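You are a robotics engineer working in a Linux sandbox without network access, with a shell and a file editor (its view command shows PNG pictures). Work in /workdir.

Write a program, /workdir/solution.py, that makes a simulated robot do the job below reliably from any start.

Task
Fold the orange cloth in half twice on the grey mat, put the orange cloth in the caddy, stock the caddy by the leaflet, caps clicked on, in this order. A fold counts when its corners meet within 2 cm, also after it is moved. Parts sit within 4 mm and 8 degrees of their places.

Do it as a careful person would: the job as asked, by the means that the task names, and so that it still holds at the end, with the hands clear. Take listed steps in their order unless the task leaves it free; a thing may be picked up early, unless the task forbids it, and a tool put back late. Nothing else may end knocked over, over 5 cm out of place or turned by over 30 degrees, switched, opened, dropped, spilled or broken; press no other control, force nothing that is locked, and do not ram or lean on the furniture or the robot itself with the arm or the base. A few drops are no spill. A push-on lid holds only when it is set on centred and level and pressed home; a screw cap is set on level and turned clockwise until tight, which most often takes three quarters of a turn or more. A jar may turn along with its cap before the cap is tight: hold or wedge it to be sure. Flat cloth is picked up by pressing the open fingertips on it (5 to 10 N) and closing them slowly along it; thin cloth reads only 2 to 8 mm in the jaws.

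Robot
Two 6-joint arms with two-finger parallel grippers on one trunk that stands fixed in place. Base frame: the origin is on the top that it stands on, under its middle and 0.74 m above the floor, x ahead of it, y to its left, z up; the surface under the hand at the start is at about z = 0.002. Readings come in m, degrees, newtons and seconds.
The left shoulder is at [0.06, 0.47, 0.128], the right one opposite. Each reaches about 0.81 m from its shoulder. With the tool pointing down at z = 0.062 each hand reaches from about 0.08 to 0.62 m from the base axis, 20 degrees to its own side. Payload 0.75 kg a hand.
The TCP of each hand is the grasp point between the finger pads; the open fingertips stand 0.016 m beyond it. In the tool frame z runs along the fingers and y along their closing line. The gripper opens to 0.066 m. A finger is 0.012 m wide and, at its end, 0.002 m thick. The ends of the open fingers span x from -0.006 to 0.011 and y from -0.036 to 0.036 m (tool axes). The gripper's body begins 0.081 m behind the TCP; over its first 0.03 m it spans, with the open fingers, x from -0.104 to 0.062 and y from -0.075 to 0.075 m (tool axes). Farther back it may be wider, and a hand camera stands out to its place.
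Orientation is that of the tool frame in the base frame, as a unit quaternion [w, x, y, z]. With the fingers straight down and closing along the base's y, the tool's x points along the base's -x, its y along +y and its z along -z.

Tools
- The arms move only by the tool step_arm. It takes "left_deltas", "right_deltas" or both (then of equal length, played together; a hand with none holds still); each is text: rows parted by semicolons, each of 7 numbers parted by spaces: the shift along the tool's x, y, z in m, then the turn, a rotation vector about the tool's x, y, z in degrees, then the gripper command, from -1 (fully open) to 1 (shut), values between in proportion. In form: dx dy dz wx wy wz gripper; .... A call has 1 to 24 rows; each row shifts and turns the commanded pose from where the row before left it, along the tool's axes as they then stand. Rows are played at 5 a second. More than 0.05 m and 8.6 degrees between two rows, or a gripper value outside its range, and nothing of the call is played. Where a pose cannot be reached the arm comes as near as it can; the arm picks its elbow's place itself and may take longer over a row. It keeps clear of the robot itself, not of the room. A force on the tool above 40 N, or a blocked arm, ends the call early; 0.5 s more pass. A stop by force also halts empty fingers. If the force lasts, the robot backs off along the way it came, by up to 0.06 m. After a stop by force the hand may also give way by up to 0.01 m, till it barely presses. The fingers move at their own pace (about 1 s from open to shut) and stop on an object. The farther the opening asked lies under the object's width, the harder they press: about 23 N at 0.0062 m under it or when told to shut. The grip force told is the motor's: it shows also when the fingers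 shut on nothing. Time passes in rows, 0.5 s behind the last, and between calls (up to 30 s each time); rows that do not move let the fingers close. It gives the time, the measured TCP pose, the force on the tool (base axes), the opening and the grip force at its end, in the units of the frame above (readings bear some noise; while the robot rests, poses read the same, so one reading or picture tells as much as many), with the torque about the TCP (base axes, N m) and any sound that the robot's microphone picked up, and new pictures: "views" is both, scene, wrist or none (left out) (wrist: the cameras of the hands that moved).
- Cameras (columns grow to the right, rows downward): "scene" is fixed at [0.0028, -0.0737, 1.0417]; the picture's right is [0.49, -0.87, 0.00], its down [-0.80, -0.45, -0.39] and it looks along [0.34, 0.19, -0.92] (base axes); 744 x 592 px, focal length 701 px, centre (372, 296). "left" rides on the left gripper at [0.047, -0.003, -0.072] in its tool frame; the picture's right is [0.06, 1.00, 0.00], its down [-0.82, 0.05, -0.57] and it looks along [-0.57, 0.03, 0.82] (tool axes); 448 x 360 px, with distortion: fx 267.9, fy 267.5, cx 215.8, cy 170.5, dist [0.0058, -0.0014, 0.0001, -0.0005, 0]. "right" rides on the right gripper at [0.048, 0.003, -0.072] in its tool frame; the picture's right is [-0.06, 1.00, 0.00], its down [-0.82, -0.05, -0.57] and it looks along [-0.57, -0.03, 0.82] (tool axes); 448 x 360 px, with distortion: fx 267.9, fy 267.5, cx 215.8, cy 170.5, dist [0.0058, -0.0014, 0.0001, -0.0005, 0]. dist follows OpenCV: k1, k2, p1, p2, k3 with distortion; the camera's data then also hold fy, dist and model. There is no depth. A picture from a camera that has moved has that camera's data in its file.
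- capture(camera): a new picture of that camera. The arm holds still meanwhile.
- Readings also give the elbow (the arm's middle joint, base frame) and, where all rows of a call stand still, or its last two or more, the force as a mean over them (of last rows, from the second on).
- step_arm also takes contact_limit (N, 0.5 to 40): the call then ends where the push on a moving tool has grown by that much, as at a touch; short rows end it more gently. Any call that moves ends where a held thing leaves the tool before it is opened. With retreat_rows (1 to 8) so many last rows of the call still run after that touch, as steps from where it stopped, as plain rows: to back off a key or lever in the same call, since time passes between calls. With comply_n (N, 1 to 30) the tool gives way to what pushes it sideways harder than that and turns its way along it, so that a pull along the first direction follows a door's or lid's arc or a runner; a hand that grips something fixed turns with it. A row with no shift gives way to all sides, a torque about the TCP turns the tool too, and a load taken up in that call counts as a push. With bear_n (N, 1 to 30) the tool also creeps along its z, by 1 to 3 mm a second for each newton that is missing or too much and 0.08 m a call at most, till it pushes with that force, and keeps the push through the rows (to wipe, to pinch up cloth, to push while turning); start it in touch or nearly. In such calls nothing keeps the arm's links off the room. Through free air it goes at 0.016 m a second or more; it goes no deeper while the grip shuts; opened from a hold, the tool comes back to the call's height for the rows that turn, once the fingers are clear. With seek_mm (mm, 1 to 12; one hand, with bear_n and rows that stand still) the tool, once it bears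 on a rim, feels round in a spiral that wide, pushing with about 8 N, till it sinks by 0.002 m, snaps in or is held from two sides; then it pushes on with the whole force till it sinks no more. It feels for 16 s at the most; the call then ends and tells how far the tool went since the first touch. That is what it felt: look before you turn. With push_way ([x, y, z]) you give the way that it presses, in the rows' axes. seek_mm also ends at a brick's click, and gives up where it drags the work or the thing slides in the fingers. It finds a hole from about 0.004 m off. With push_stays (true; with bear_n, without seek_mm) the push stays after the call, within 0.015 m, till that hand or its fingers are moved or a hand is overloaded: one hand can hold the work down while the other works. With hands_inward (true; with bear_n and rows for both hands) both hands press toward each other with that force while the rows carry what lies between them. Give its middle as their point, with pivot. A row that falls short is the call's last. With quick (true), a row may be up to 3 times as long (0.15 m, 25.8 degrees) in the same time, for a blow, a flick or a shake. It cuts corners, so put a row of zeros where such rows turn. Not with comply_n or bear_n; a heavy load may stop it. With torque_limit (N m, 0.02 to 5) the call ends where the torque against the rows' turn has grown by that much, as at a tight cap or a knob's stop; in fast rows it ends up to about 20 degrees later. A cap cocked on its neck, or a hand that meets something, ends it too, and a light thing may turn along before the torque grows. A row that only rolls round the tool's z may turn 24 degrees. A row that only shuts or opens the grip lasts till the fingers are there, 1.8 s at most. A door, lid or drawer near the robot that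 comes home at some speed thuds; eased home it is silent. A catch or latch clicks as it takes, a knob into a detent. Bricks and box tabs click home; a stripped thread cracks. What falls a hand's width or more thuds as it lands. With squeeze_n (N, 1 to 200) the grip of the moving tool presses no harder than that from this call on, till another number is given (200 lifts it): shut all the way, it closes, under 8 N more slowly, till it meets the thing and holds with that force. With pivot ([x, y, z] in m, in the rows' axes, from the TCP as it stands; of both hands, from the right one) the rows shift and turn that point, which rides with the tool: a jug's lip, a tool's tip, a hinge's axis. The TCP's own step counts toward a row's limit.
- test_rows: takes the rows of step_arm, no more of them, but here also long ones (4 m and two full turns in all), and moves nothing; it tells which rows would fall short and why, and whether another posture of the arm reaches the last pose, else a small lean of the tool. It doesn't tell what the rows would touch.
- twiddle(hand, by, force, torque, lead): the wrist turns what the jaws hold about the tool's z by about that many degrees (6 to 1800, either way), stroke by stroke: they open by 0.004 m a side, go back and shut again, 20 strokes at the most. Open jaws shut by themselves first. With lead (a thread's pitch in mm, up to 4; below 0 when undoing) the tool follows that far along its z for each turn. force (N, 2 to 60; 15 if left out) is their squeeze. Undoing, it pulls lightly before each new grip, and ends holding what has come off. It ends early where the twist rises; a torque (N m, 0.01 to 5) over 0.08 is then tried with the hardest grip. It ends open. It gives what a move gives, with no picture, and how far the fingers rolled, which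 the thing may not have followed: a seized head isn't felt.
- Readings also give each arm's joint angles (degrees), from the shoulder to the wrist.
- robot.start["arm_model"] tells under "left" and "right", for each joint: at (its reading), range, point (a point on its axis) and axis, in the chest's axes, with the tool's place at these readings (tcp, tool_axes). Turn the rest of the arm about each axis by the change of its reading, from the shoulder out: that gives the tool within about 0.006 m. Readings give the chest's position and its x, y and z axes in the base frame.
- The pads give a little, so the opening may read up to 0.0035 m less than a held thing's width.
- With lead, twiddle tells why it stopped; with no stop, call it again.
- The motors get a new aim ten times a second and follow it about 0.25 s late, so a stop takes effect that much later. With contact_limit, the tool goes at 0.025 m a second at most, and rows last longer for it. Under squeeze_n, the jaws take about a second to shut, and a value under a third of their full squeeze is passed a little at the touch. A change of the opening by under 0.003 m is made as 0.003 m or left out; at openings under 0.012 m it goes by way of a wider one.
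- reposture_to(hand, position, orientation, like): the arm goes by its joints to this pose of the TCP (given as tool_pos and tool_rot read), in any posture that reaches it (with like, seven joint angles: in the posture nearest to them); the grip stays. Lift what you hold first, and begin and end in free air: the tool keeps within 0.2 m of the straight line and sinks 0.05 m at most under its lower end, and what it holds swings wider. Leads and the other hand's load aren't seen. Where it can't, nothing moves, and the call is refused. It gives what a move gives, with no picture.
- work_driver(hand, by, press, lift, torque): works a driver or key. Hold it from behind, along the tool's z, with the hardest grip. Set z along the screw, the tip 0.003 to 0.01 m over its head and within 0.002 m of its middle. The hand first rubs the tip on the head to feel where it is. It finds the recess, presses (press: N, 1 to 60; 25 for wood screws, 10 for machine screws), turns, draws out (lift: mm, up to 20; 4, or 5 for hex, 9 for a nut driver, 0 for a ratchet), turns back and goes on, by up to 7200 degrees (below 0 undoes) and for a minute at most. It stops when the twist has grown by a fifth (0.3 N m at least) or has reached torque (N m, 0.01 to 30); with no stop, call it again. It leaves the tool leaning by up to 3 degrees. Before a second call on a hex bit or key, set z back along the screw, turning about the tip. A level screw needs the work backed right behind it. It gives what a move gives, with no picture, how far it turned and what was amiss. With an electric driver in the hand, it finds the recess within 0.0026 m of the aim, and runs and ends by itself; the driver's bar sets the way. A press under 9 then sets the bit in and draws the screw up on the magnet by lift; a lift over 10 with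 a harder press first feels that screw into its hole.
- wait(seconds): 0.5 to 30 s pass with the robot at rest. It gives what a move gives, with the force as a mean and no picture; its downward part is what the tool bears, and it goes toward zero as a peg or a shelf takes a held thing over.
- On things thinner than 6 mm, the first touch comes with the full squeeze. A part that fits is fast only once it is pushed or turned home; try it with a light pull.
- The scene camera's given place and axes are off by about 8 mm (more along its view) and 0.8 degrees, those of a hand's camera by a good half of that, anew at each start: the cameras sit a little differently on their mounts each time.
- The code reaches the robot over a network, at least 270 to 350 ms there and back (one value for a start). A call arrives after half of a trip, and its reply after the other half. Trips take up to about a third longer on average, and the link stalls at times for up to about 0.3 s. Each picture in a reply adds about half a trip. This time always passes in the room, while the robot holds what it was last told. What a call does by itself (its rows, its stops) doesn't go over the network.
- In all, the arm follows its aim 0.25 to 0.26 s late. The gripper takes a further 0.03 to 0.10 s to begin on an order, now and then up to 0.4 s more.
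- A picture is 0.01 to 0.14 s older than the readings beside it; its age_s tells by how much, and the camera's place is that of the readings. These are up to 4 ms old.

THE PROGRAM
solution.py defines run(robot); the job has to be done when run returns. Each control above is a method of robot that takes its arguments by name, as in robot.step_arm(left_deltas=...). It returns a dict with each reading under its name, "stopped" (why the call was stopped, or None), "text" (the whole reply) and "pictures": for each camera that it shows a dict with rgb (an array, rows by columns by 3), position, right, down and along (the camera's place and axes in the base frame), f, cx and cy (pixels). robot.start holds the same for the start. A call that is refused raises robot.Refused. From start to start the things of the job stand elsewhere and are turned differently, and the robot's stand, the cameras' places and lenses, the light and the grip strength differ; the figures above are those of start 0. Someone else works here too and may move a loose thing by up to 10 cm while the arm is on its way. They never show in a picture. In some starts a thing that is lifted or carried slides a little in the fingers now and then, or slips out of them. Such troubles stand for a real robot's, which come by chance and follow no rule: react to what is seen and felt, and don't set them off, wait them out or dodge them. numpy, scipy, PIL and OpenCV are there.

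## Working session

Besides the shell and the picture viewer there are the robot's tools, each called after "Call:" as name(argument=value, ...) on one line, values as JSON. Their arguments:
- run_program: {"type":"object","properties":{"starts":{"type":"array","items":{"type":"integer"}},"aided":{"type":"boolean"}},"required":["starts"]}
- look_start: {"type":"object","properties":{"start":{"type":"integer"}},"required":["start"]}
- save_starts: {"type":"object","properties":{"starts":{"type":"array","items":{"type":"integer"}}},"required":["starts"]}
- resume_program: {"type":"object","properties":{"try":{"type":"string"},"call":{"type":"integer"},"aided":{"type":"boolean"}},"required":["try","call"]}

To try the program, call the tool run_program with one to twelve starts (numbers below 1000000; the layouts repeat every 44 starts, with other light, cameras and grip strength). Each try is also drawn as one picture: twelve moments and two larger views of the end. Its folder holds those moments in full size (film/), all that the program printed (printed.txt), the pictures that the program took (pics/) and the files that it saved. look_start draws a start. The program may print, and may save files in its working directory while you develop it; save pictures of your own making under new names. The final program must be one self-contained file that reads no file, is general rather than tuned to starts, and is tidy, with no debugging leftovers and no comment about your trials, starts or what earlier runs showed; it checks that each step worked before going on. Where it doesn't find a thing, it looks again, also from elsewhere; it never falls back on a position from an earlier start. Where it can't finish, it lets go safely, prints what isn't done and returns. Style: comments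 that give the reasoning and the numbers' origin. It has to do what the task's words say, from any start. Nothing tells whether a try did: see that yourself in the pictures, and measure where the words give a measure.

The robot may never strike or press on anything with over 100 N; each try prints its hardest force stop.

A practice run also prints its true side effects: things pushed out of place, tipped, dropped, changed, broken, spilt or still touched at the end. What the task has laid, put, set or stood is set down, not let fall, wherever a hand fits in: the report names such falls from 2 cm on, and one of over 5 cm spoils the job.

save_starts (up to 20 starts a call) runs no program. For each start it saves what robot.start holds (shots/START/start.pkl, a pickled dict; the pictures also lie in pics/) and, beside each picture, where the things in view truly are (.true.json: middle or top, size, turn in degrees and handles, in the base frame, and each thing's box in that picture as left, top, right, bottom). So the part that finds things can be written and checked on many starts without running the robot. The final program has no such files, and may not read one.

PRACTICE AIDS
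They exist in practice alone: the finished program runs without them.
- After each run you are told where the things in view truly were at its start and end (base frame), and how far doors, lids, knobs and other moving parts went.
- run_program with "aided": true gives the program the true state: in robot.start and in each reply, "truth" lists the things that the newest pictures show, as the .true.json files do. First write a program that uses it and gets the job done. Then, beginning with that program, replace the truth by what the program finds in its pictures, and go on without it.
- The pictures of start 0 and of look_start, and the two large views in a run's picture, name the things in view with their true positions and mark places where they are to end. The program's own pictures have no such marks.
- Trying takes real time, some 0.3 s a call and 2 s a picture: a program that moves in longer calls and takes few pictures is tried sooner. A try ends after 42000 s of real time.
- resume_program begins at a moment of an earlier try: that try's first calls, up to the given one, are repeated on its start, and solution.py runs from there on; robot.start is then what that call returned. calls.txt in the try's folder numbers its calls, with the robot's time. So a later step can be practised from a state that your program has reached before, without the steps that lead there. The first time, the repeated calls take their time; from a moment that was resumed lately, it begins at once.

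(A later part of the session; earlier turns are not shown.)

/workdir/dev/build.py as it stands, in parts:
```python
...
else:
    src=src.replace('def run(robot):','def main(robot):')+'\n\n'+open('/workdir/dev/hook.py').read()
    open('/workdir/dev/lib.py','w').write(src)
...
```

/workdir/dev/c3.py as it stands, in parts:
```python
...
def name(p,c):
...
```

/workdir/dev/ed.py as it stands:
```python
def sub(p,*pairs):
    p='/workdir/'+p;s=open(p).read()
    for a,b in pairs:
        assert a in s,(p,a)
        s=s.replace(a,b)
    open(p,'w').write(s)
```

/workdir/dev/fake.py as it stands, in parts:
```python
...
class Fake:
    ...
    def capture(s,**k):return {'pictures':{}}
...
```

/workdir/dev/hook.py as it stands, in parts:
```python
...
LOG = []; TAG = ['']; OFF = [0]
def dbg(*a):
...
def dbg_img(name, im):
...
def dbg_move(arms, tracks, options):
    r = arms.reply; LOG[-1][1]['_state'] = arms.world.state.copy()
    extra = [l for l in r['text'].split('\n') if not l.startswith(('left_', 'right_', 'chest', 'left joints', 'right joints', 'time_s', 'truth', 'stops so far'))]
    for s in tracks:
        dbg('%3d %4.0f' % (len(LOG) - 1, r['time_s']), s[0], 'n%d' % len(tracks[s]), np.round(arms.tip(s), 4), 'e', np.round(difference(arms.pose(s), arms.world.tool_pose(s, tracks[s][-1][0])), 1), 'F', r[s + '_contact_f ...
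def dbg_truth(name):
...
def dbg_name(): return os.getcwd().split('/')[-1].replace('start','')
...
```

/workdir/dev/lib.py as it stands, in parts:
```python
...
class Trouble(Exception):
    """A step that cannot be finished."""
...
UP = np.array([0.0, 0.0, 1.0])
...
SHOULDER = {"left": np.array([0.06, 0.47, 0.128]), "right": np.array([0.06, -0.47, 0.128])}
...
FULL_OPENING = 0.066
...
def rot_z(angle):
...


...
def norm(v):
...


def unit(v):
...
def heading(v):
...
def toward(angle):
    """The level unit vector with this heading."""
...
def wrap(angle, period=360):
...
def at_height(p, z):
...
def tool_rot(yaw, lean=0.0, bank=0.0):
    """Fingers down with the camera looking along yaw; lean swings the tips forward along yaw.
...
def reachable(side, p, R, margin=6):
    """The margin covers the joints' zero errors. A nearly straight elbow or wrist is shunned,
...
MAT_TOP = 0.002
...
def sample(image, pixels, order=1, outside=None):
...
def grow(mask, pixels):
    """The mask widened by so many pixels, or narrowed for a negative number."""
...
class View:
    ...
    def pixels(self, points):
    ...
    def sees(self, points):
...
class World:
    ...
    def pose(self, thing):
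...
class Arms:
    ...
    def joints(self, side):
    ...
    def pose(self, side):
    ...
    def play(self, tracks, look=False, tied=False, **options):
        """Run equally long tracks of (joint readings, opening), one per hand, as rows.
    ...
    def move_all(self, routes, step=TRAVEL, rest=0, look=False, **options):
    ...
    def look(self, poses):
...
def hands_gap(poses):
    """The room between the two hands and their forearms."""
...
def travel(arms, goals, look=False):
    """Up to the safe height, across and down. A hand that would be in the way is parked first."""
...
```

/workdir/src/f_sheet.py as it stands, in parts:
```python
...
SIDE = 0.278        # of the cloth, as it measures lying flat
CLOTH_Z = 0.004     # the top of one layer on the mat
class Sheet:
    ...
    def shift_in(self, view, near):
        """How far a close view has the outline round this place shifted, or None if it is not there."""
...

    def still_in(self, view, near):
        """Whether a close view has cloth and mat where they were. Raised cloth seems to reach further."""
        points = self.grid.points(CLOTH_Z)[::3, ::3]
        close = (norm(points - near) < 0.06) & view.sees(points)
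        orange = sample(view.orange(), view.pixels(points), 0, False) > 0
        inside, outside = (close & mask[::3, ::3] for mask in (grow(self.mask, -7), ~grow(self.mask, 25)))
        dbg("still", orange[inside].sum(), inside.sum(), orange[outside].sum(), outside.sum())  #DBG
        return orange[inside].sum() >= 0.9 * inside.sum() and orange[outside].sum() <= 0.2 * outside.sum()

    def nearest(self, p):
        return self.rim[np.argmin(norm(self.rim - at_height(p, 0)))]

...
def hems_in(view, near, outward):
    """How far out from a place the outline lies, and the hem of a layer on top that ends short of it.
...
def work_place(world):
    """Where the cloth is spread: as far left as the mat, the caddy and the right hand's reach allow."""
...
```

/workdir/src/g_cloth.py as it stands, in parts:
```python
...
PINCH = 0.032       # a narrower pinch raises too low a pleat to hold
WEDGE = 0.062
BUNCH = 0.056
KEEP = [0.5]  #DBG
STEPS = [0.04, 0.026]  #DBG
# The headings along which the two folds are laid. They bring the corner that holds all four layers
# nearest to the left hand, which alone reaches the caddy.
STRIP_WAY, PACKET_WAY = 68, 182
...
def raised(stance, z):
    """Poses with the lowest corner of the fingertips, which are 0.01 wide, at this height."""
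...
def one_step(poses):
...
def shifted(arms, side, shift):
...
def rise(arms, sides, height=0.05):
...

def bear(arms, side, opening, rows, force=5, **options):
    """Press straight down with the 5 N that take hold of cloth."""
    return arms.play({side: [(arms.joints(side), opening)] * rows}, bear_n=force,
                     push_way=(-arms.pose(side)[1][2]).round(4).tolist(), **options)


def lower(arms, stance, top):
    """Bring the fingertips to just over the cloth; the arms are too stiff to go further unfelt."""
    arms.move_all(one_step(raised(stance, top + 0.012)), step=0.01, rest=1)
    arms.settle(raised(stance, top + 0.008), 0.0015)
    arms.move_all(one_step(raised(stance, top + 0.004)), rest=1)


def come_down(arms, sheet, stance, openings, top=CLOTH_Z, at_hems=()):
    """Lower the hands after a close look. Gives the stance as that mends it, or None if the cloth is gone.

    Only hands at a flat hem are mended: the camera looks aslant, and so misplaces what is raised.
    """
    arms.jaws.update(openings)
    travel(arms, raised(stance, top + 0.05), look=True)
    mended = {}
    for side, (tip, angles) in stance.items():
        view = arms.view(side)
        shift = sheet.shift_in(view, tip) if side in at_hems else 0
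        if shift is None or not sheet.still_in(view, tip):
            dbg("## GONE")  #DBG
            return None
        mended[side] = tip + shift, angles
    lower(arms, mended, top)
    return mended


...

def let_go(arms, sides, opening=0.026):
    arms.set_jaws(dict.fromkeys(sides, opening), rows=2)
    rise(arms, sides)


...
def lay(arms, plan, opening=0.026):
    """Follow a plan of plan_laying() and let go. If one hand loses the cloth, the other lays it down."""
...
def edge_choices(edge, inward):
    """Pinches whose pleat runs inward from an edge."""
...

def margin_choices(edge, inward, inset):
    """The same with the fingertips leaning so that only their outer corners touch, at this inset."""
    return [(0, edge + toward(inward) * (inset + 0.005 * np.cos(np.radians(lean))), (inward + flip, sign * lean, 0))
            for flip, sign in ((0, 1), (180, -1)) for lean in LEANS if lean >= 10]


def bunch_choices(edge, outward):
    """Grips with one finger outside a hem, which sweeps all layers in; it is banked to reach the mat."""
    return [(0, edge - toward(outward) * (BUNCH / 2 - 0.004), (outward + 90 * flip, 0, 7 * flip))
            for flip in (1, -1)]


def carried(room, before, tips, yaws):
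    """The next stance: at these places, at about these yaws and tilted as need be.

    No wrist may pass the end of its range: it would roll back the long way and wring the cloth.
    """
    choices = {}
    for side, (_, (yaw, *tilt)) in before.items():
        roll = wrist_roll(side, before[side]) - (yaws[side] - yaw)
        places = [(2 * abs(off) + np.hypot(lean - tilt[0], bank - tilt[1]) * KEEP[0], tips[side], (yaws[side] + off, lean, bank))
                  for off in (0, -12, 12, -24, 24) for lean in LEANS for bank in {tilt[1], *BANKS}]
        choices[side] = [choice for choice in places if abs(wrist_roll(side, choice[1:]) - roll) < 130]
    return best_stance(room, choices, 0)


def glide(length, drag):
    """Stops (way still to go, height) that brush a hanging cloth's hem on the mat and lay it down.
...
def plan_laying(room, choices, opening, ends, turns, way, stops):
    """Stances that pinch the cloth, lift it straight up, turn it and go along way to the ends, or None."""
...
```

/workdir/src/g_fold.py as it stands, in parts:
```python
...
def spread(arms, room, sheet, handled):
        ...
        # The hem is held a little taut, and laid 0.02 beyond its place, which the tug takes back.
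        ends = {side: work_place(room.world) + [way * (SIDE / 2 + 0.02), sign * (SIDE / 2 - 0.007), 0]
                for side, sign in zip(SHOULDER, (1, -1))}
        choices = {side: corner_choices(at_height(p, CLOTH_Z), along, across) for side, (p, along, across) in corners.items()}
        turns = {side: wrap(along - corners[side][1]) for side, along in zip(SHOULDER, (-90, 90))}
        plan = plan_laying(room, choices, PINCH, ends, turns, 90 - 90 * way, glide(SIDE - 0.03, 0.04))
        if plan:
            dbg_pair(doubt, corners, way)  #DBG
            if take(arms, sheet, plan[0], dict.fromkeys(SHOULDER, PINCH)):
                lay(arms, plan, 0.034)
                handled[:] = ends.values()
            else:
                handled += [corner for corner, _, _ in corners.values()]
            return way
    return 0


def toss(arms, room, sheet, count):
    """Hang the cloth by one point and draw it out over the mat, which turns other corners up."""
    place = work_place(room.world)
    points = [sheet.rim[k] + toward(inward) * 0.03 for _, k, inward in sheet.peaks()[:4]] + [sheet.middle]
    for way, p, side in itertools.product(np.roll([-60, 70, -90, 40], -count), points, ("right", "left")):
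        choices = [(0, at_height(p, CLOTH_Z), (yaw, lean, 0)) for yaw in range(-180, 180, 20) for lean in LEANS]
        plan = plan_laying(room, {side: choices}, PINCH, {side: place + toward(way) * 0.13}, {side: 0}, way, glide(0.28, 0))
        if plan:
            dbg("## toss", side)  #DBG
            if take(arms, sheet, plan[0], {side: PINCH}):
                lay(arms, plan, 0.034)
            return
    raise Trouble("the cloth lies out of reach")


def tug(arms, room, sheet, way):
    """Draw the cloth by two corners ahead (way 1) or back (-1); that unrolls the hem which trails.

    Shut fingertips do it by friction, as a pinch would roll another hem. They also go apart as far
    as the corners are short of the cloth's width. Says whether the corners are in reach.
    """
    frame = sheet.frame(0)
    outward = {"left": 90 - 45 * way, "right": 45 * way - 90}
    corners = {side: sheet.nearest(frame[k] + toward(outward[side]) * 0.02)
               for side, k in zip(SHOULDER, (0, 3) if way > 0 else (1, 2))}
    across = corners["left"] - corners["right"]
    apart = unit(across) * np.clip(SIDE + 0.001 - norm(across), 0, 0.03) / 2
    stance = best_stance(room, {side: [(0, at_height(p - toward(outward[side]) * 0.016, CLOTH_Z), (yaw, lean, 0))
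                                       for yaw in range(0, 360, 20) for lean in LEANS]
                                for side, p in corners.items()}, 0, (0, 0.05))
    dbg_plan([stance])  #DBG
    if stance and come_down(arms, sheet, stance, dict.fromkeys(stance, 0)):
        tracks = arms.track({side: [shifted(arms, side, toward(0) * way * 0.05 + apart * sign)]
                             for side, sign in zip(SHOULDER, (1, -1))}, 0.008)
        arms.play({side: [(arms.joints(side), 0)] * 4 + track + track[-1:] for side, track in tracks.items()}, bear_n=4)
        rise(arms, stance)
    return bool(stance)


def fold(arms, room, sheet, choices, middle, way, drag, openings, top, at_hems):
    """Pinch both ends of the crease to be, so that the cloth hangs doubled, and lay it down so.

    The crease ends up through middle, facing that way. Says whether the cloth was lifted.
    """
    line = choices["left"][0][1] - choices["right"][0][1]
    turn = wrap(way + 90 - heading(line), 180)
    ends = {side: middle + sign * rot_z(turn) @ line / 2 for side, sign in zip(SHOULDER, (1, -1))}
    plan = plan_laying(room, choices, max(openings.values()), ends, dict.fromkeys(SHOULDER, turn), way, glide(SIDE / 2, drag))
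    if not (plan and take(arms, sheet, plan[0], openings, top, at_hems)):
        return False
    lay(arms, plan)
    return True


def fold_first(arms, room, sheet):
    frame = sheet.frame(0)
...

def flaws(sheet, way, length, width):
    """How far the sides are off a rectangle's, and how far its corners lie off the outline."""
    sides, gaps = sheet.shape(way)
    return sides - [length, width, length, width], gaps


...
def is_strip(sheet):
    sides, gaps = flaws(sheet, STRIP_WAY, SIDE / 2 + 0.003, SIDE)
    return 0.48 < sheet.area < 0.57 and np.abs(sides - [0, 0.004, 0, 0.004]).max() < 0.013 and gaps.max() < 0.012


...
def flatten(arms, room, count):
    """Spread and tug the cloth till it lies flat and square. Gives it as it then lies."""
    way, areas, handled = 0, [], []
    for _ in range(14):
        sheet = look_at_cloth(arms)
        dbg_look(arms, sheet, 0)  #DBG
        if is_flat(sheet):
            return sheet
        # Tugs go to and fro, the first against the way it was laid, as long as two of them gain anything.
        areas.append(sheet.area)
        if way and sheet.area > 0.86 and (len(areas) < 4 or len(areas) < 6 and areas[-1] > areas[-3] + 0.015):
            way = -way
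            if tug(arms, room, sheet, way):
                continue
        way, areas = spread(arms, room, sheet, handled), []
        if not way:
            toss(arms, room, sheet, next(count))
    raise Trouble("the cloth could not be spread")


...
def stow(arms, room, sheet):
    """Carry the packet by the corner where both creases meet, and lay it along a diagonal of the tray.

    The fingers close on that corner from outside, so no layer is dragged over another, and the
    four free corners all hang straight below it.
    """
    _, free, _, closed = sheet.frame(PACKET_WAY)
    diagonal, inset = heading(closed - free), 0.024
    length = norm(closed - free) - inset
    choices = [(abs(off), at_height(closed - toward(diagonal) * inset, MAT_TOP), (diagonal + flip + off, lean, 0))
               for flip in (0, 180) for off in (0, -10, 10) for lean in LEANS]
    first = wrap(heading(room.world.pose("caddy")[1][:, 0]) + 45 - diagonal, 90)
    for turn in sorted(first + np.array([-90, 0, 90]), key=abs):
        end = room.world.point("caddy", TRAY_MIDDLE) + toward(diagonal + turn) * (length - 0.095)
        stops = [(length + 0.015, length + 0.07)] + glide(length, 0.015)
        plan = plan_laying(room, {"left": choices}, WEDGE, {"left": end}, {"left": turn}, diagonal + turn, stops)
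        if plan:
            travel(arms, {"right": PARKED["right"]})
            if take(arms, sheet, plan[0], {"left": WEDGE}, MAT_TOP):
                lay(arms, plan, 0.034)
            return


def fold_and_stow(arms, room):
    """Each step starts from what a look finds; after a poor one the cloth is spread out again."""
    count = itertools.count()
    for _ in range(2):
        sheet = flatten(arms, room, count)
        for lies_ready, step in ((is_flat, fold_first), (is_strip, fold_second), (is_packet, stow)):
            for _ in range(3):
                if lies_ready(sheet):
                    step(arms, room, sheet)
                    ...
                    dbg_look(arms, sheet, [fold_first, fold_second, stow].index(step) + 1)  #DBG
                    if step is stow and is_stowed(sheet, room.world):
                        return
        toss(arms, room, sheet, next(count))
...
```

```bash
cd /workdir; python - <<'E'
import sys,re;sys.path.insert(0,'dev')
from ed import sub
def cut(path,a,b,new=''):
    s=open(path).read();i=s.index(a);j=s.index(b,i);open(path,'w').write(s[:i]+new+s[j:])
G='src/g_cloth.py'
sub(G,("BUNCH = 0.056\nKEEP = [0.5]  #DBG\nSTEPS = [0.04, 0.026]  #DBG\n",""),(" * KEEP[0]",""))
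cut(G,'def bunch_choices','def carried')
cut(G,'def margin_choices','def carried','''def margin_choices(edge, inward, inset, leans):
    """The same from outside, leaning so that only the fingertips' outer corners touch, at this inset."""
    return [(0, edge + toward(inward) * (inset + 0.005 * np.cos(np.radians(lean))), (inward, lean, 0)) for lean in leans]


''')
cut(G,'def come_down','def let_go','''def come_down(arms, sheet, stance, opening, top=CLOTH_Z, at_hems=False):
    """Lower the hands after a close look. Gives the stance as that mends it, or None if the cloth is gone.

    Only hands at a flat hem are mended: the camera looks aslant, and so misplaces what is raised.
    """
    arms.jaws.update(dict.fromkeys(stance, opening))
    travel(arms, raised(stance, top + 0.05), look=True)
    mended = {}
    for side, (tip, angles) in stance.items():
        view = arms.view(side)
        shift = sheet.shift_in(view, tip) if at_hems else 0
        if shift is None or not sheet.still_in(view, tip):
            dbg("## GONE")  #DBG
            return None
        mended[side] = tip + shift, angles
    lower(arms, mended, top)
    return mended


def slide(arms, side, shift):
    """Drag the layer on top by this much and lift off. The soft arm lags, so it is led on by its readings."""
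    goal, opening = arms.tip(side) + shift, arms.jaws[side]
    for first in (True, False, False, False):
        short = at_height(goal - arms.tip(side), 0)
        if first or short @ unit(shift) > 0.002:
            track = arms.track({side: [shifted(arms, side, short + unit(shift) * 0.004)]}, 0.005)[side]
            arms.play({side: [(arms.joints(side), opening)] * 4 * first + track + track[-1:]}, **downward(arms, side, 2))
    dbg("slid", (shift * 1e3).round(), ((arms.tip(side) - goal) * 1e3).round())  #DBG
    rise(arms, [side])


def holds_cloth(arms, side):
    """One layer reads 0.0012, a pleat 0.002 and more, and empty fingers less than 0.0005."""
    return arms.opening(side) > 0.001


def pinch(arms, side, place, inward, top, attempts=3):
    """Press and shut the lowered fingers. Where the edge slides out of them, they try further in."""
    (tip, angles), opening = place, arms.jaws[side]
    for attempt in range(attempts):
        if attempt:
            arms.jaws[side] = opening
            rise(arms, [side], 0.025)
            lower(arms, {side: (tip + toward(inward) * 0.003 * attempt, angles)}, top)
        arms.play({side: [(arms.joints(side), opening)] * 5}, squeeze_n=200, **downward(arms, side))
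        # Under a limit to their squeeze the jaws shut within the one row.
        arms.play({side: [(arms.joints(side), 0)]}, squeeze_n=20, **downward(arms, side))
        dbg("pinch", side, arms.opening(side))  #DBG
        if holds_cloth(arms, side):
            return True
    return False


def lift(arms, stance):
    """Lift the pinched cloth a little. Says whether all hands hold it; if not, all let go."""
    if all(holds_cloth(arms, side) for side in stance):
        arms.move_all(one_step(raised(stance, 0.04)), step=0.008, tied=True)
        if all(holds_cloth(arms, side) for side in stance):
            return True
    dbg("## MISS", [arms.opening(side) for side in stance])  #DBG
    arms.move_all(one_step(raised(stance, 0.014)), step=0.008, tied=True)
    let_go(arms, stance)
    return False


def take(arms, sheet, stance, opening, top=CLOTH_Z, at_hems=False):
    """Come down, pinch and lift. Says whether all hands hold the cloth."""
    stance = come_down(arms, sheet, stance, opening, top, at_hems)
    if not stance:
        return False
    for side, place in stance.items():
        pinch(arms, side, place, heading(sheet.middle - place[0]), top)
    return lift(arms, stance)


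''')
cut(G,'def bear','def lower','''def downward(arms, side, force=5):
    """The options with which a call presses straight down; 5 N take hold of cloth."""
    return {"bear_n": force, "push_way": (-arms.pose(side)[1][2]).round(4).tolist()}


''')
F='src/g_fold.py'
sub(F,("dict.fromkeys(SHOULDER, PINCH)):\n                lay","PINCH):\n                lay"),("{side: PINCH})","PINCH)"),("dict.fromkeys(stance, 0)","0"),('{"left": WEDGE}, MAT_TOP','WEDGE, MAT_TOP'),
("(length - 0.095)","(length - 0.103)"),("                lay(arms, plan, 0.034)\n            return\n\n\ndef fold_and","                lay(arms, plan)\n            return\n\n\ndef fold_and"))
cut(F,'def fold(','def flaws','''def plan_fold(room, choices, middle, way, drag):
    """Both ends of the crease to be are pinched, so that the cloth hangs doubled, and it is laid down so.

    The crease ends up through middle, facing that way.
    """
    line = choices["left"][0][1] - choices["right"][0][1]
    turn = wrap(way + 90 - heading(line), 180)
    ends = {side: middle + sign * rot_z(turn) @ line / 2 for side, sign in zip(SHOULDER, (1, -1))}
    return plan_laying(room, choices, PINCH, ends, dict.fromkeys(SHOULDER, turn), way, glide(SIDE / 2, drag))


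def fold_first(arms, room, sheet):
    frame = sheet.frame(0)
    points = {side: (frame[near] + frame[far]) / 2
              for side, near, far in (("left", 1, 0), ("right", 2, 3))}
    choices = {}
    for side, other in itertools.permutations(points):
        inward = heading(points[other] - points[side])
        edge = sheet.edge(points[side] + toward(inward) * 0.05, inward + 180)
        choices[side] = edge_choices(at_height(edge, CLOTH_Z), inward)
    plan = plan_fold(room, choices, work_place(room.world) + [0.03, 0.1, 0], STRIP_WAY, 0.05)
    if plan and take(arms, sheet, plan[0], PINCH, at_hems=True):
        lay(arms, plan)


def bare_hem(arms, hem, crease, inward):
    """Slide the strip's upper layer back till the lower one shows 0.01 wide. Gives its hem, or None.

    The upper layer mostly overhangs by about 0.007. It is also slid a little toward the end that
    will lie at the bottom, where it has the longest way round the second crease.
    """
    for attempt in range(4):
        arms.jaws["right"] = PINCH
        travel(arms, raised({"right": (hem + toward(inward) * 0.01, (inward, 20, 0))}, 0.045), look=True)
        outline, upper = hems_in(arms.view("right"), hem, inward + 180)
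        if outline - upper > 0.008:
            return hem - toward(inward) * outline
        back = 0.011 - outline + upper if outline > upper else 0.007 if attempt else 0.014
        stance = {"right": (crease + toward(inward) * -0.035, (inward, 10, 0))}
        arms.jaws["right"] = FULL_OPENING
        travel(arms, raised(stance, 0.04))
        lower(arms, stance, 0.007)
        slide(arms, "right", toward(inward) * back + toward(inward + 90) * 0.004 * (attempt == 0))
        dbg_rel(arms, "slid")  #DBG
    return None


def fold_second(arms, room, sheet):
    """A pinch takes only the layer on top, so the open side is held by the lower layer's bared hem.

    Drawn outward, that pleat runs across the strip, and the upper layer rides on it. The left hand
    takes its end by the very edge; further in it would gather more of the upper layer than of the lower.
    """
    frame = sheet.frame(STRIP_WAY)
    open_side, closed_side = (frame[1] + frame[2]) / 2, (frame[0] + frame[3]) / 2
    inward = heading(closed_side - open_side)
    hem, crease = (at_height(sheet.edge(p - toward(way) * 0.05, way), CLOTH_Z)
                   for p, way in ((open_side, inward + 180), (closed_side, inward)))
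    dbg_rel(arms, "start", inward)  #DBG
    hem = bare_hem(arms, hem, crease, inward)
    if hem is None:
        return
    dbg_ends(arms, frame[1:3], [inward - 45, inward + 45], "end")  #DBG
    draw = toward(inward) * -0.025
    choices = {"left": margin_choices(crease + draw, inward + 180, -0.004, range(15, 50, 5)),
               "right": margin_choices(hem + draw, inward, 0.003, (20,))}
    plan = plan_fold(room, choices, work_place(room.world) + [-0.1, 0.06, 0], PACKET_WAY, 0.07)
    if not plan:
        return
    left, right = ({side: plan[0][side]} for side in SHOULDER)
    before = {side: (tip - draw, angles) for side, (tip, angles) in plan[0].items()}
    arms.jaws.update(left=0.04, right=PINCH)
    travel(arms, raised(before, 0.05))
    lower(arms, {"right": before["right"]}, 0.003)
    dbg_snap(arms, "down")  #DBG
    if pinch(arms, "right", before["right"], inward, 0.003, 1):
        arms.move_all(one_step(raised({"right": before["right"]}, 0.012)), tied=True)
        arms.move_all(one_step(raised(right, 0.025)), step=0.006, rest=1, tied=True)
        dbg_snap(arms, "pulled"); dbg_rel(arms, "pulled")  #DBG
        arms.move_all(one_step(raised(left, 0.05)), look=True)
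        dbg_snap(arms, "L hover", "left")  #DBG
        lower(arms, left, 0.005)
        pinch(arms, "left", left["left"], inward + 180, 0.005, 4)
        dbg_rel(arms, "L shut")  #DBG
    if lift(arms, plan[0]):
        lay(arms, plan)
    dbg_rel(arms, "laid", PACKET_WAY - 90)  #DBG


''')
sub('src/f_sheet.py',)
cut('src/f_sheet.py','    def still_in','    def nearest','''    def still_in(self, view, near):
        """Whether a close view has most of the cloth round this place where it was."""
        points = self.grid.points(CLOTH_Z)[::2, ::2]
        inside = grow(self.mask, -5)[::2, ::2] & (norm(points - near) < 0.035) & view.sees(points)
        orange = sample(view.orange(), view.pixels(points[inside]), 0, False) > 0
        dbg("still", orange.sum(), inside.sum())  #DBG
        return orange.sum() >= 0.6 * inside.sum()

''')
sub(F,("                    if step is stow and is_stowed","                    if step is fold_second: dbg_ends(arms, sheet.frame(PACKET_WAY)[1:2], [PACKET_WAY - 45], 'free')  #DBG\n                    if step is stow and is_stowed"))
open('dev/hook.py','a').write('''
def dbg_snap(arms,name,side='right'):
    im=cv2.resize(np.ascontiguousarray(arms.view(side).rgb[0:300,70:370,::-1]),(600,600),interpolation=cv2.INTER_CUBIC);cv2.putText(im,dbg_name()+' '+name,(3,40),0,1.4,(0,255,255),3);dbg_img('T_'+name.replace(' ',''),im)
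REL={}
def dbg_rel(arms,tag,inward=None):
    """corners as upper 1, lower 1, lower 2, upper 2: outward, along, up"""
    if 'truth' not in LOG[0][1]:return
    arms.robot.capture(camera='scene');c=np.array(dbg_truth('orange cloth')['own_corners'])
    if inward is not None:REL['u']=-toward(inward)
    u=REL['u'];v=np.cross(UP,u)
    if tag=='start':
        a=[k for k in range(4) if c[k]@v>c.mean(0)@v];pairs=[(k,[j for j in((k+1)%4,(k-1)%4) if j not in a][0]) for k in a];pairs.sort(key=lambda p:-c[list(p),2].sum()-.3*(c[list(p)]@u).sum())
        REL['k']=[pairs[0][0],pairs[1][0],pairs[1][1],pairs[0][1]]
    c=c[REL['k']]
    if inward is not None:REL['o']=c[1:3].mean(0)
    o=REL['o'];dbg('rel',tag,(np.c_[(c-o)@u,(c-o)@v,c[:,2]]*1e3).round().astype(int).tolist())
def dbg_ends(arms,points,ways,tag):
    for p,way in zip(points,ways):
        R=tool_rot(way,0);cam=at_height(p,.13)-toward(way)*.045;pose=cam-R@[.047,0,-.072],R;arms.jaws['right']=FULL_OPENING
        if reachable('right',*pose):
            travel(arms,{'right':pose},look=True);dbg_snap(arms,tag);LOG[-1][1]['_end']=(tag,p,way)
''')
E
cat dev/x16.py; grep -n "bear(" src/*.py; python dev/build.py dev dev/x16.py; cat dev/c.sh; grep -n "def looking_at" -A8 src/*.py
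```

```text
def main(robot):
    arms=Arms(robot,World());views=survey(arms);room=Room(arms.world);dbg_save('survey',arms)
    note_parts(room,[v for v in views if v.side=='left'][:6],list(PARTS));dbg('found',len(room.feet))
    fold_and_stow(arms,room)
# c.sh run : one line per start
for d in /workdir/runs/$1*; do echo -n "${d##*_start}: "; grep -h '^sheet\|^## \(pair\|toss\|MISS\|GONE\|STOP\)\|Trouble:\|Error' $d/dbg.txt | sed 's/^## //; s/^sheet \(.\)[a-z]* \([0-9.]*\) .*\] \(MIS \([0-9]*\)\)\? unseen.*/\1\2(\4)/; s/()//; s/\([a-z]\)0\./\1./; s/pair /P/' | cut -c1-60 | tr '\n' ' '; echo; done
src/a_kin.py:167:def looking_at(target, yaw, lean, height):
src/a_kin.py-168-    """The TCP pose at this height whose camera has the target in the middle of its picture."""
src/a_kin.py-169-    R = tool_rot(yaw, lean)
src/a_kin.py-170-    ray, offset = R @ CAMERA_LOOKS, R @ CAMERA_AT
src/a_kin.py-171-    return target - ray * (height + offset[2] - target[2]) / -ray[2] - offset, R
```

```bash
cd /workdir; python - <<'E'
import sys,re;sys.path.insert(0,'dev')
from ed import sub
sub('src/g_fold.py',("    for _ in range(2):\n        sheet = flatten","    for _ in range(1):\n        sheet = flatten"),("        toss(arms, room, sheet, next(count))\n    raise Trouble(\"the cloth is not","        break  #DBG\n        toss(arms, room, sheet, next(count))\n    raise Trouble(\"the cloth is not"),
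("np.abs(sides - [0, 0.004, 0, 0.004]).max() < 0.013 and gaps.max() < 0.012","np.abs(sides - [0, 0.004, 0, 0.004]).max() < 0.018 and gaps.max() < 0.017"))
sub('dev/hook.py',("    for s in tracks:\n        dbg('%3d","    g=hands_gap({s:arms.pose(s) for s in SHOULDER})\n    if g<.012:dbg('## GAP %.0f'%(g*1e3))\n    for s in tracks:\n        dbg('%3d"))
E
sed -i 's/STOP\\)/STOP\\|GAP\\)/' dev/c.sh; python dev/build.py dev dev/x16.py; cat dev/t7.py | head -20
```

```text
import sys;sys.path.insert(0,'/workdir/dev')
from fake import *
import lib
lib.dbg=lambda *a:print(*[str(x)[:330] for x in a]) if a[0] not in('shift','pinch','laid with') and not str(a[0])[:1].isspace() and not str(a[0])[:1].isdigit() else None
Sheet.shift_in=lambda *a:np.zeros(3);Sheet.still_in=lambda *a:True;Arms.view=lambda *a:None
def rect(c,way,l,w):
    g=Map(c-.36,c+.36,.001);P=g.points(0)-c;m=(np.abs(P@toward(way))<l/2)&(np.abs(P@toward(way+90))<w/2);return Sheet(g,m,m*1.,m|True)
for run in sys.argv[1:]:
    sh,w,r=sheet_at(run,'laid');P=work_place(w);print(run,P)
    for name,s,f in(('heap',sh,lambda a,r,s:spread(a,r,s,[])),('flat',rect(P,0,.279,.279),fold_first),('strip',rect(P+[.02,.1,0]-toward(STRIP_WAY)*.072,STRIP_WAY,.144,.279),fold_second),('packet',rect(P+[-.1,.06,0]-toward(PACKET_WAY)*.07,PACKET_WAY,.14,.144),stow)):
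        a=Arms(Fake(r),w);t=time.time();print(name,is_flat(s),is_strip(s),is_packet(s),f(a,Room(w),s),'%.1f'%(time.time()-t))
```

Call:
run_program(starts=[0,1,2,3,5,6,7,8], aided=true)

```text
start 0: the program ran to its end; ended at 549 s after 192 calls; force stops 0; side effects: none; picture: runs/065_start0/film.png
truly, at the start (base frame, m): orange cloth middle [0.381, -0.173, 0.019], its own corners [[0.276, -0.209, 0.003], [0.348, -0.218, 0.003], [0.462, -0.253, 0.005], [0.412, -0.032, 0.004]], 42% lying open; grey mat top [0.375, -0.195, 0.002], turned -90.0 degrees; caddy top [0.446, 0.15, 0.004], turned -90.0 degrees; white spray bottle middle [0.246, 0.084, 0.048], turned -31.0 degrees; red air blower middle [0.496, 0.309, 0.059], turned -15.0 degrees; yellow swab tube middle [0.184, 0.092, 0.039], turned -4.0 degrees; green putty pot middle [0.306, 0.296, 0.022], turned 154.0 degrees; blue bottle cap middle [0.372, 0.416, 0.015], turned -125.0 degrees; black tube cap middle [0.277, 0.429, 0.009], turned 158.0 degrees; green pot lid middle [0.203, 0.375, 0.008], turned 68.0 degrees; teal cleaning caddy middle [0.415, 0.15, 0.017], turned -90.0 degrees; leaflet middle [0.644, 0.235, 0.133], turned -90.0 degrees
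truly, at the end (base frame, m): orange cloth middle [0.303, -0.082, 0.008], its own corners [[0.375, -0.146, 0.012], [0.369, -0.154, 0.017], [0.361, -0.144, 0.003], [0.364, -0.135, 0.004]], 26% lying open; grey mat top [0.375, -0.195, 0.002], turned -90.0 degrees; caddy top [0.446, 0.15, 0.004], turned -90.0 degrees; white spray bottle middle [0.246, 0.084, 0.048], turned -31.0 degrees; red air blower middle [0.496, 0.309, 0.059], turned -15.0 degrees; yellow swab tube middle [0.184, 0.092, 0.039], turned -4.0 degrees; green putty pot middle [0.306, 0.296, 0.022], turned 154.0 degrees; blue bottle cap middle [0.372, 0.416, 0.015], turned -125.0 degrees; black tube cap middle [0.277, 0.429, 0.009], turned 158.0 degrees; green pot lid middle [0.203, 0.375, 0.008], turned 68.0 degrees; teal cleaning caddy middle [0.415, 0.15, 0.017], turned -90.0 degrees; blue data lead middle [0.427, -0.503, 0.002]; leaflet middle [0.644, 0.235, 0.133], turned -90.0 degrees
<run_path>.Trouble: the cloth is not folded and in the caddy

start 1: the program ran to its end; ended at 427 s after 147 calls; force stops 0; side effects: none; picture: runs/065_start1/film.png
truly, at the start (base frame, m): orange cloth middle [0.406, -0.093, 0.021], its own corners [[0.305, -0.051, 0.013], [0.358, -0.102, 0.003], [0.484, -0.205, 0.005], [0.478, 0.008, 0.005]], 36% lying open; caddy top [0.422, 0.25, 0.005], turned 178.0 degrees; white spray bottle middle [0.216, 0.284, 0.048], turned -82.0 degrees; red air blower middle [0.239, 0.215, 0.059], turned -22.0 degrees; yellow swab tube middle [0.275, 0.441, 0.039], turned 132.0 degrees; green putty pot middle [0.213, 0.407, 0.022], turned -35.0 degrees; blue bottle cap middle [0.427, 0.448, 0.015], turned 16.0 degrees; black tube cap middle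 [0.36, 0.459, 0.009], turned 120.0 degrees; green pot lid middle [0.258, 0.507, 0.008], turned -57.0 degrees; blue data plug middle [0.403, -0.445, 0.004], turned 90.0 degrees; yellow data plug middle [0.354, -0.445, 0.004], turned 90.0 degrees; blue data plug middle [0.451, -0.445, 0.004], turned 90.0 degrees; yellow data plug middle [0.306, -0.445, 0.004], turned 90.0 degrees; blue data lead middle [0.427, -0.353, 0.002]; yellow data lead middle [0.33, -0.353, 0.002]; disk test rig middle [0.325, -0.66, 0.056], turned -90.0 degrees
truly, at the end (base frame, m): orange cloth middle [0.294, -0.059, 0.007], its own corners [[0.362, -0.125, 0.003], [0.368, -0.095, 0.02], [0.371, -0.105, 0.013], [0.369, -0.121, 0.005]], 27% lying open; grey mat top [0.375, -0.045, 0.002], turned -90.0 degrees; caddy top [0.422, 0.25, 0.005], turned 178.0 degrees; white spray bottle middle [0.216, 0.284, 0.048], turned -82.0 degrees; red air blower middle [0.239, 0.215, 0.059], turned -22.0 degrees; yellow swab tube middle [0.275, 0.441, 0.039], turned 132.0 degrees; green putty pot middle [0.213, 0.407, 0.022], turned -35.0 degrees; blue bottle cap middle [0.427, 0.448, 0.015], turned 16.0 degrees; black tube cap middle [0.36, 0.459, 0.009], turned 120.0 degrees; green pot lid middle [0.258, 0.507, 0.008], turned -57.0 degrees; yellow data lead middle [0.33, -0.353, 0.002]; blue data lead middle [0.427, -0.353, 0.002]; red data lead middle [0.233, -0.353, 0.002]; teal cleaning caddy middle [0.423, 0.281, 0.018], turned 178.0 degrees; yellow data plug middle [0.354, -0.445, 0.004], turned 90.0 degrees; blue data plug middle [0.403, -0.445, 0.004], turned 90.0 degrees
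<run_path>.Trouble: the cloth is not folded and in the caddy

start 2: the program ran to its end; ended at 450 s after 142 calls; force stops 0; side effects: none; picture: runs/065_start2/film.png
truly, at the start (base frame, m): orange cloth middle [0.379, -0.15, 0.021], its own corners [[0.29, -0.101, 0.022], [0.33, -0.17, 0.003], [0.401, -0.257, 0.003], [0.48, -0.06, 0.021]], 28% lying open; grey mat top [0.375, -0.145, 0.002], turned -90.0 degrees; caddy top [0.424, 0.152, 0.005], turned -180.0 degrees; white spray bottle middle [0.282, 0.415, 0.048], turned -4.0 degrees; red air blower middle [0.268, 0.318, 0.059], turned -8.0 degrees; yellow swab tube middle [0.219, 0.145, 0.039], turned -26.0 degrees; green putty pot middle [0.115, 0.179, 0.022], turned -58.0 degrees; blue bottle cap middle [0.449, 0.357, 0.015], turned -175.0 degrees; black tube cap middle [0.487, 0.46, 0.009], turned 41.0 degrees; green pot lid middle [0.197, 0.28, 0.008], turned 8.0 degrees; teal cleaning caddy middle [0.424, 0.183, 0.018], turned -180.0 degrees; leaflet middle [0.643, 0.285, 0.133], turned -90.0 degrees
truly, at the end (base frame, m): orange cloth middle [0.353, -0.066, 0.005], its own corners [[0.207, -0.074, 0.018], [0.454, -0.175, 0.005], [0.457, -0.18, 0.003], [0.203, -0.068, 0.015]], 51% lying open; grey mat top [0.375, -0.145, 0.002], turned -90.0 degrees; caddy top [0.424, 0.152, 0.005], turned -180.0 degrees; white spray bottle middle [0.282, 0.415, 0.048], turned -4.0 degrees; red air blower middle [0.268, 0.318, 0.059], turned -8.0 degrees; yellow swab tube middle [0.219, 0.145, 0.039], turned -26.0 degrees; green putty pot middle [0.115, 0.179, 0.022], turned -58.0 degrees; blue bottle cap middle [0.449, 0.357, 0.015], turned -175.0 degrees; black tube cap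 middle [0.487, 0.46, 0.009], turned 41.0 degrees; green pot lid middle [0.197, 0.28, 0.008], turned 8.0 degrees; blue data lead middle [0.427, -0.453, 0.002]; yellow data lead middle [0.33, -0.453, 0.002]; teal cleaning caddy middle [0.424, 0.183, 0.018], turned -180.0 degrees; red data lead middle [0.233, -0.453, 0.002]; blue data plug middle [0.451, -0.545, 0.004], turned 90.0 degrees; blue data plug middle [0.403, -0.545, 0.004], turned 90.0 degrees
<run_path>.Trouble: the cloth is not folded and in the caddy

start 3: the program ran to its end; ended at 356 s after 124 calls; force stops 0; side effects: none; picture: runs/065_start3/film.png
truly, at the start (base frame, m): orange cloth middle [0.403, -0.126, 0.019], its own corners [[0.294, -0.099, 0.003], [0.356, -0.157, 0.003], [0.468, -0.224, 0.005], [0.468, -0.012, 0.004]], 37% lying open; grey mat top [0.375, -0.145, 0.002], turned -90.0 degrees; caddy top [0.446, 0.2, 0.004], turned -90.0 degrees; white spray bottle middle [0.4, 0.433, 0.048], turned 146.0 degrees; red air blower middle [0.142, 0.165, 0.059], turned -32.0 degrees; yellow swab tube middle [0.227, 0.153, 0.039], turned -153.0 degrees; green putty pot middle [0.025, 0.302, 0.022], turned -145.0 degrees; blue bottle cap middle [0.314, 0.337, 0.015], turned 52.0 degrees; black tube cap middle [0.206, 0.402, 0.009], turned -45.0 degrees; green pot lid middle [0.246, 0.295, 0.008], turned -62.0 degrees; teal cleaning caddy middle [0.415, 0.2, 0.017], turned -90.0 degrees; leaflet middle [0.644, 0.285, 0.133], turned -90.0 degrees
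truly, at the end (base frame, m): orange cloth middle [0.291, -0.055, 0.006], its own corners [[0.363, -0.117, 0.003], [0.36, -0.085, 0.009], [0.37, -0.105, 0.008], [0.368, -0.114, 0.007]], 26% lying open; grey mat top [0.375, -0.145, 0.002], turned -90.0 degrees; caddy top [0.446, 0.2, 0.004], turned -90.0 degrees; white spray bottle middle [0.4, 0.433, 0.048], turned 146.0 degrees; red air blower middle [0.142, 0.165, 0.059], turned -32.0 degrees; yellow swab tube middle [0.227, 0.153, 0.039], turned -153.0 degrees; green putty pot middle [0.025, 0.302, 0.022], turned -145.0 degrees; blue bottle cap middle [0.314, 0.337, 0.015], turned 52.0 degrees; black tube cap middle [0.206, 0.402, 0.009], turned -45.0 degrees; green pot lid middle [0.246, 0.295, 0.008], turned -62.0 degrees; teal cleaning caddy middle [0.415, 0.2, 0.017], turned -90.0 degrees; blue data lead middle [0.427, -0.453, 0.002]; leaflet middle [0.644, 0.285, 0.133], turned -90.0 degrees
<run_path>.Trouble: the cloth is not folded and in the caddy

start 5: the program ran to its end; ended at 449 s after 166 calls; force stops 0; side effects: none; picture: runs/065_start5/film.png
truly, at the start (base frame, m): orange cloth middle [0.409, -0.186, 0.019], its own corners [[0.304, -0.223, 0.003], [0.385, -0.245, 0.003], [0.477, -0.261, 0.003], [0.405, -0.045, 0.004]], 36% lying open; grey mat top [0.375, -0.195, 0.002], turned -90.0 degrees; caddy top [0.446, 0.15, 0.004], turned -90.0 degrees; white spray bottle middle [0.244, 0.242, 0.048], turned 36.0 degrees; red air blower middle [0.126, 0.255, 0.059], turned 9.0 degrees; yellow swab tube middle [0.368, 0.372, 0.039], turned 106.0 degrees; green putty pot middle [0.124, -0.021, 0.022], turned -134.0 degrees; blue bottle cap middle [0.388, 0.309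, 0.015], turned 91.0 degrees; black tube cap middle [0.239, 0.339, 0.009], turned 135.0 degrees; green pot lid middle [0.335, 0.313, 0.008], turned 176.0 degrees; teal cleaning caddy middle [0.415, 0.15, 0.017], turned -90.0 degrees; leaflet middle [0.644, 0.235, 0.133], turned -90.0 degrees
truly, at the end (base frame, m): orange cloth middle [0.303, -0.081, 0.008], its own corners [[0.375, -0.128, 0.009], [0.375, -0.145, 0.012], [0.376, -0.152, 0.004], [0.373, -0.123, 0.003]], 27% lying open; grey mat top [0.375, -0.195, 0.002], turned -90.0 degrees; caddy top [0.446, 0.15, 0.004], turned -90.0 degrees; white spray bottle middle [0.244, 0.242, 0.048], turned 36.0 degrees; red air blower middle [0.126, 0.255, 0.059], turned 9.0 degrees; yellow swab tube middle [0.368, 0.372, 0.039], turned 106.0 degrees; green putty pot middle [0.105, -0.02, 0.022], turned -135.0 degrees; blue bottle cap middle [0.388, 0.309, 0.015], turned 91.0 degrees; black tube cap middle [0.239, 0.339, 0.009], turned 135.0 degrees; green pot lid middle [0.335, 0.313, 0.008], turned 176.0 degrees; teal cleaning caddy middle [0.415, 0.15, 0.017], turned -90.0 degrees; blue data lead middle [0.427, -0.503, 0.002]; yellow data lead middle [0.33, -0.503, 0.002]; red data lead middle [0.233, -0.503, 0.002]; leaflet middle [0.644, 0.235, 0.133], turned -90.0 degrees; blue data plug middle [0.403, -0.595, 0.004], turned 90.0 degrees
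<run_path>.Trouble: the cloth is not folded and in the caddy

start 6: the program ran to its end; ended at 522 s after 182 calls; force stops 0; side effects: none; picture: runs/065_start6/film.png
truly, at the start (base frame, m): orange cloth middle [0.42, -0.181, 0.022], its own corners [[0.317, -0.161, 0.005], [0.371, -0.217, 0.003], [0.516, -0.263, 0.003], [0.473, -0.078, 0.012]], 29% lying open; grey mat top [0.375, -0.145, 0.002], turned -90.0 degrees; caddy top [0.446, 0.2, 0.004], turned -90.0 degrees; white spray bottle middle [0.336, 0.458, 0.048], turned -20.0 degrees; red air blower middle [0.099, 0.003, 0.059], turned 16.0 degrees; yellow swab tube middle [0.244, 0.17, 0.039], turned -6.0 degrees; green putty pot middle [0.26, 0.397, 0.022], turned -80.0 degrees; blue bottle cap middle [0.395, 0.348, 0.015], turned -147.0 degrees; black tube cap middle [0.32, 0.375, 0.009], turned 156.0 degrees; green pot lid middle [0.157, 0.254, 0.008], turned 107.0 degrees; teal cleaning caddy middle [0.415, 0.2, 0.017], turned -90.0 degrees; leaflet middle [0.644, 0.285, 0.133], turned -90.0 degrees
truly, at the end (base frame, m): orange cloth middle [0.342, -0.095, 0.007], its own corners [[0.203, -0.109, 0.01], [0.21, -0.102, 0.009], [0.435, -0.192, 0.017], [0.428, -0.192, 0.009]], 44% lying open; grey mat top [0.375, -0.145, 0.002], turned -90.0 degrees; caddy top [0.446, 0.2, 0.004], turned -90.0 degrees; white spray bottle middle [0.336, 0.458, 0.048], turned -20.0 degrees; red air blower middle [0.099, 0.003, 0.059], turned 16.0 degrees; yellow swab tube middle [0.244, 0.17, 0.039], turned -6.0 degrees; green putty pot middle [0.26, 0.397, 0.022], turned -80.0 degrees; blue bottle cap middle [0.395, 0.348, 0.015], turned -147.0 degrees; black tube cap middle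 [0.32, 0.375, 0.009], turned 156.0 degrees; green pot lid middle [0.157, 0.254, 0.008], turned 107.0 degrees; blue data lead middle [0.427, -0.453, 0.002]; teal cleaning caddy middle [0.415, 0.2, 0.017], turned -90.0 degrees; leaflet middle [0.644, 0.285, 0.133], turned -90.0 degrees; red data plug middle [0.209, -0.545, 0.004], turned 90.0 degrees
<run_path>.Trouble: the cloth is not folded and in the caddy

start 7: the program ran to its end; ended at 480 s after 164 calls; force stops 0; side effects: none; picture: runs/065_start7/film.png
truly, at the start (base frame, m): orange cloth middle [0.429, -0.137, 0.02], its own corners [[0.321, -0.098, 0.007], [0.382, -0.161, 0.003], [0.505, -0.222, 0.003], [0.495, -0.025, 0.004]], 34% lying open; grey mat top [0.375, -0.195, 0.002], turned -90.0 degrees; caddy top [0.446, 0.15, 0.004], turned -90.0 degrees; white spray bottle middle [0.321, 0.346, 0.048], turned 127.0 degrees; red air blower middle [0.127, 0.036, 0.059], turned -154.0 degrees; yellow swab tube middle [0.129, 0.275, 0.039], turned 77.0 degrees; green putty pot middle [0.221, 0.163, 0.022], turned 175.0 degrees; blue bottle cap middle [0.509, 0.346, 0.015], turned 110.0 degrees; black tube cap middle [0.422, 0.383, 0.009], turned -136.0 degrees; green pot lid middle [0.205, 0.223, 0.008], turned -173.0 degrees; teal cleaning caddy middle [0.415, 0.15, 0.017], turned -90.0 degrees; leaflet middle [0.644, 0.235, 0.133], turned -90.0 degrees
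truly, at the end (base frame, m): orange cloth middle [0.285, -0.075, 0.01], its own corners [[0.369, -0.133, 0.007], [0.363, -0.128, 0.003], [0.356, -0.119, 0.003], [0.369, -0.093, 0.011]], 26% lying open; grey mat top [0.375, -0.195, 0.002], turned -90.0 degrees; caddy top [0.446, 0.15, 0.004], turned -90.0 degrees; white spray bottle middle [0.321, 0.346, 0.048], turned 127.0 degrees; red air blower middle [0.127, 0.036, 0.059], turned -154.0 degrees; yellow swab tube middle [0.129, 0.275, 0.039], turned 77.0 degrees; green putty pot middle [0.221, 0.163, 0.022], turned 175.0 degrees; blue bottle cap middle [0.509, 0.346, 0.015], turned 110.0 degrees; black tube cap middle [0.422, 0.383, 0.009], turned -136.0 degrees; green pot lid middle [0.205, 0.223, 0.008], turned -173.0 degrees; teal cleaning caddy middle [0.415, 0.15, 0.017], turned -90.0 degrees; blue data lead middle [0.427, -0.503, 0.002]; yellow data lead middle [0.33, -0.503, 0.002]; red data lead middle [0.233, -0.503, 0.002]; leaflet middle [0.644, 0.235, 0.133], turned -90.0 degrees; black case hood middle [0.205, 0.76, 0.076], turned -90.0 degrees
<run_path>.Trouble: the cloth is not folded and in the caddy

start 8: the program ran to its end; ended at 354 s after 122 calls; force stops 0; side effects: none; picture: runs/065_start8/film.png
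truly, at the start (base frame, m): orange cloth middle [0.424, -0.127, 0.02], its own corners [[0.327, -0.078, 0.004], [0.379, -0.151, 0.003], [0.483, -0.235, 0.007], [0.49, -0.015, 0.004]], 37% lying open; grey mat top [0.375, -0.095, 0.002], turned -90.0 degrees; caddy top [0.446, 0.25, 0.004], turned -90.0 degrees; white spray bottle middle [0.117, 0.15, 0.048], turned 85.0 degrees; red air blower middle [0.337, 0.418, 0.059], turned -103.0 degrees; yellow swab tube middle [0.229, 0.344, 0.039], turned -78.0 degrees; green putty pot middle [0.199, 0.255, 0.022], turned 10.0 degrees; blue bottle cap middle [0.462, 0.497, 0.015], turned -143.0 degrees; black tube cap middle [0.47, 0.409, 0.009], turned 55.0 degrees; green pot lid middle [0.038, 0.28, 0.008], turned 52.0 degrees; teal cleaning caddy middle [0.415, 0.25, 0.017], turned -90.0 degrees; leaflet middle [0.644, 0.335, 0.133], turned -90.0 degrees
truly, at the end (base frame, m): orange cloth middle [0.343, -0.097, 0.007], its own corners [[0.211, -0.107, 0.015], [0.434, -0.192, 0.005], [0.43, -0.202, 0.007], [0.206, -0.106, 0.01]], 44% lying open; grey mat top [0.375, -0.095, 0.002], turned -90.0 degrees; caddy top [0.446, 0.25, 0.004], turned -90.0 degrees; white spray bottle middle [0.117, 0.15, 0.048], turned 85.0 degrees; red air blower middle [0.337, 0.418, 0.059], turned -103.0 degrees; yellow swab tube middle [0.229, 0.344, 0.039], turned -78.0 degrees; green putty pot middle [0.199, 0.255, 0.022], turned 10.0 degrees; blue bottle cap middle [0.462, 0.497, 0.015], turned -143.0 degrees; black tube cap middle [0.47, 0.409, 0.009], turned 55.0 degrees; green pot lid middle [0.038, 0.28, 0.008], turned 52.0 degrees; blue data lead middle [0.427, -0.403, 0.002]; yellow data lead middle [0.33, -0.403, 0.002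]; red data lead middle [0.233, -0.403, 0.002]; teal cleaning caddy middle [0.415, 0.25, 0.017], turned -90.0 degrees; leaflet middle [0.644, 0.335, 0.133], turned -90.0 degrees
<run_path>.Trouble: the cloth is not folded and in the caddy
```

```bash
cd /workdir; bash dev/c.sh 065
```

```text
0: l.433 P139b 3-0 l.962 l.989 l.999 l.990 P125f 2-1 l.984 l1.021 s.535(10) p.278(23) <run_path>.Trouble: the cloth is not folded and in the caddy 
1: l.375 P168f 3-2 l.917 l.992 l.962 l1.019 s.536(11) p.274(34) <run_path>.Trouble: the cloth is not folded and in the caddy 
2: l.292 P203f 3-2 l.962 l1.018 l.986 l1.016 s.535(11) p.518(277) p.518(277) p.518(277) <run_path>.Trouble: the cloth is not folded and in the caddy 
3: l.385 P183f 3-2 l.941 l1.018 s.528(8) p.273(32) <run_path>.Trouble: the cloth is not folded and in the caddy 
5: l.374 P139b 3-0 l.966 l.996 l1.006 l1.007 s.527(2) p.286(29) <run_path>.Trouble: the cloth is not folded and in the caddy 
6: l.301 P184b 0-2 l.425 P154f 0~-1 l.925 l1.002 l.983 l1.019 s.535(14) MISS [0.0, 0.0023] p.446(246) <run_path>.Trouble: the cloth is not folded and in the caddy 
7: l.354 P207b 3-0 l.859 P115b 2-3 l.989 l.994 l1.010 s.517(4) p.284(40) <run_path>.Trouble: the cloth is not folded and in the caddy 
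8: l.379 P154f 3-2 l.933 l1.018 s.533(7) MISS [0.0, 0.003] p.457(243) <run_path>.Trouble: the cloth is not folded and in the caddy 
```

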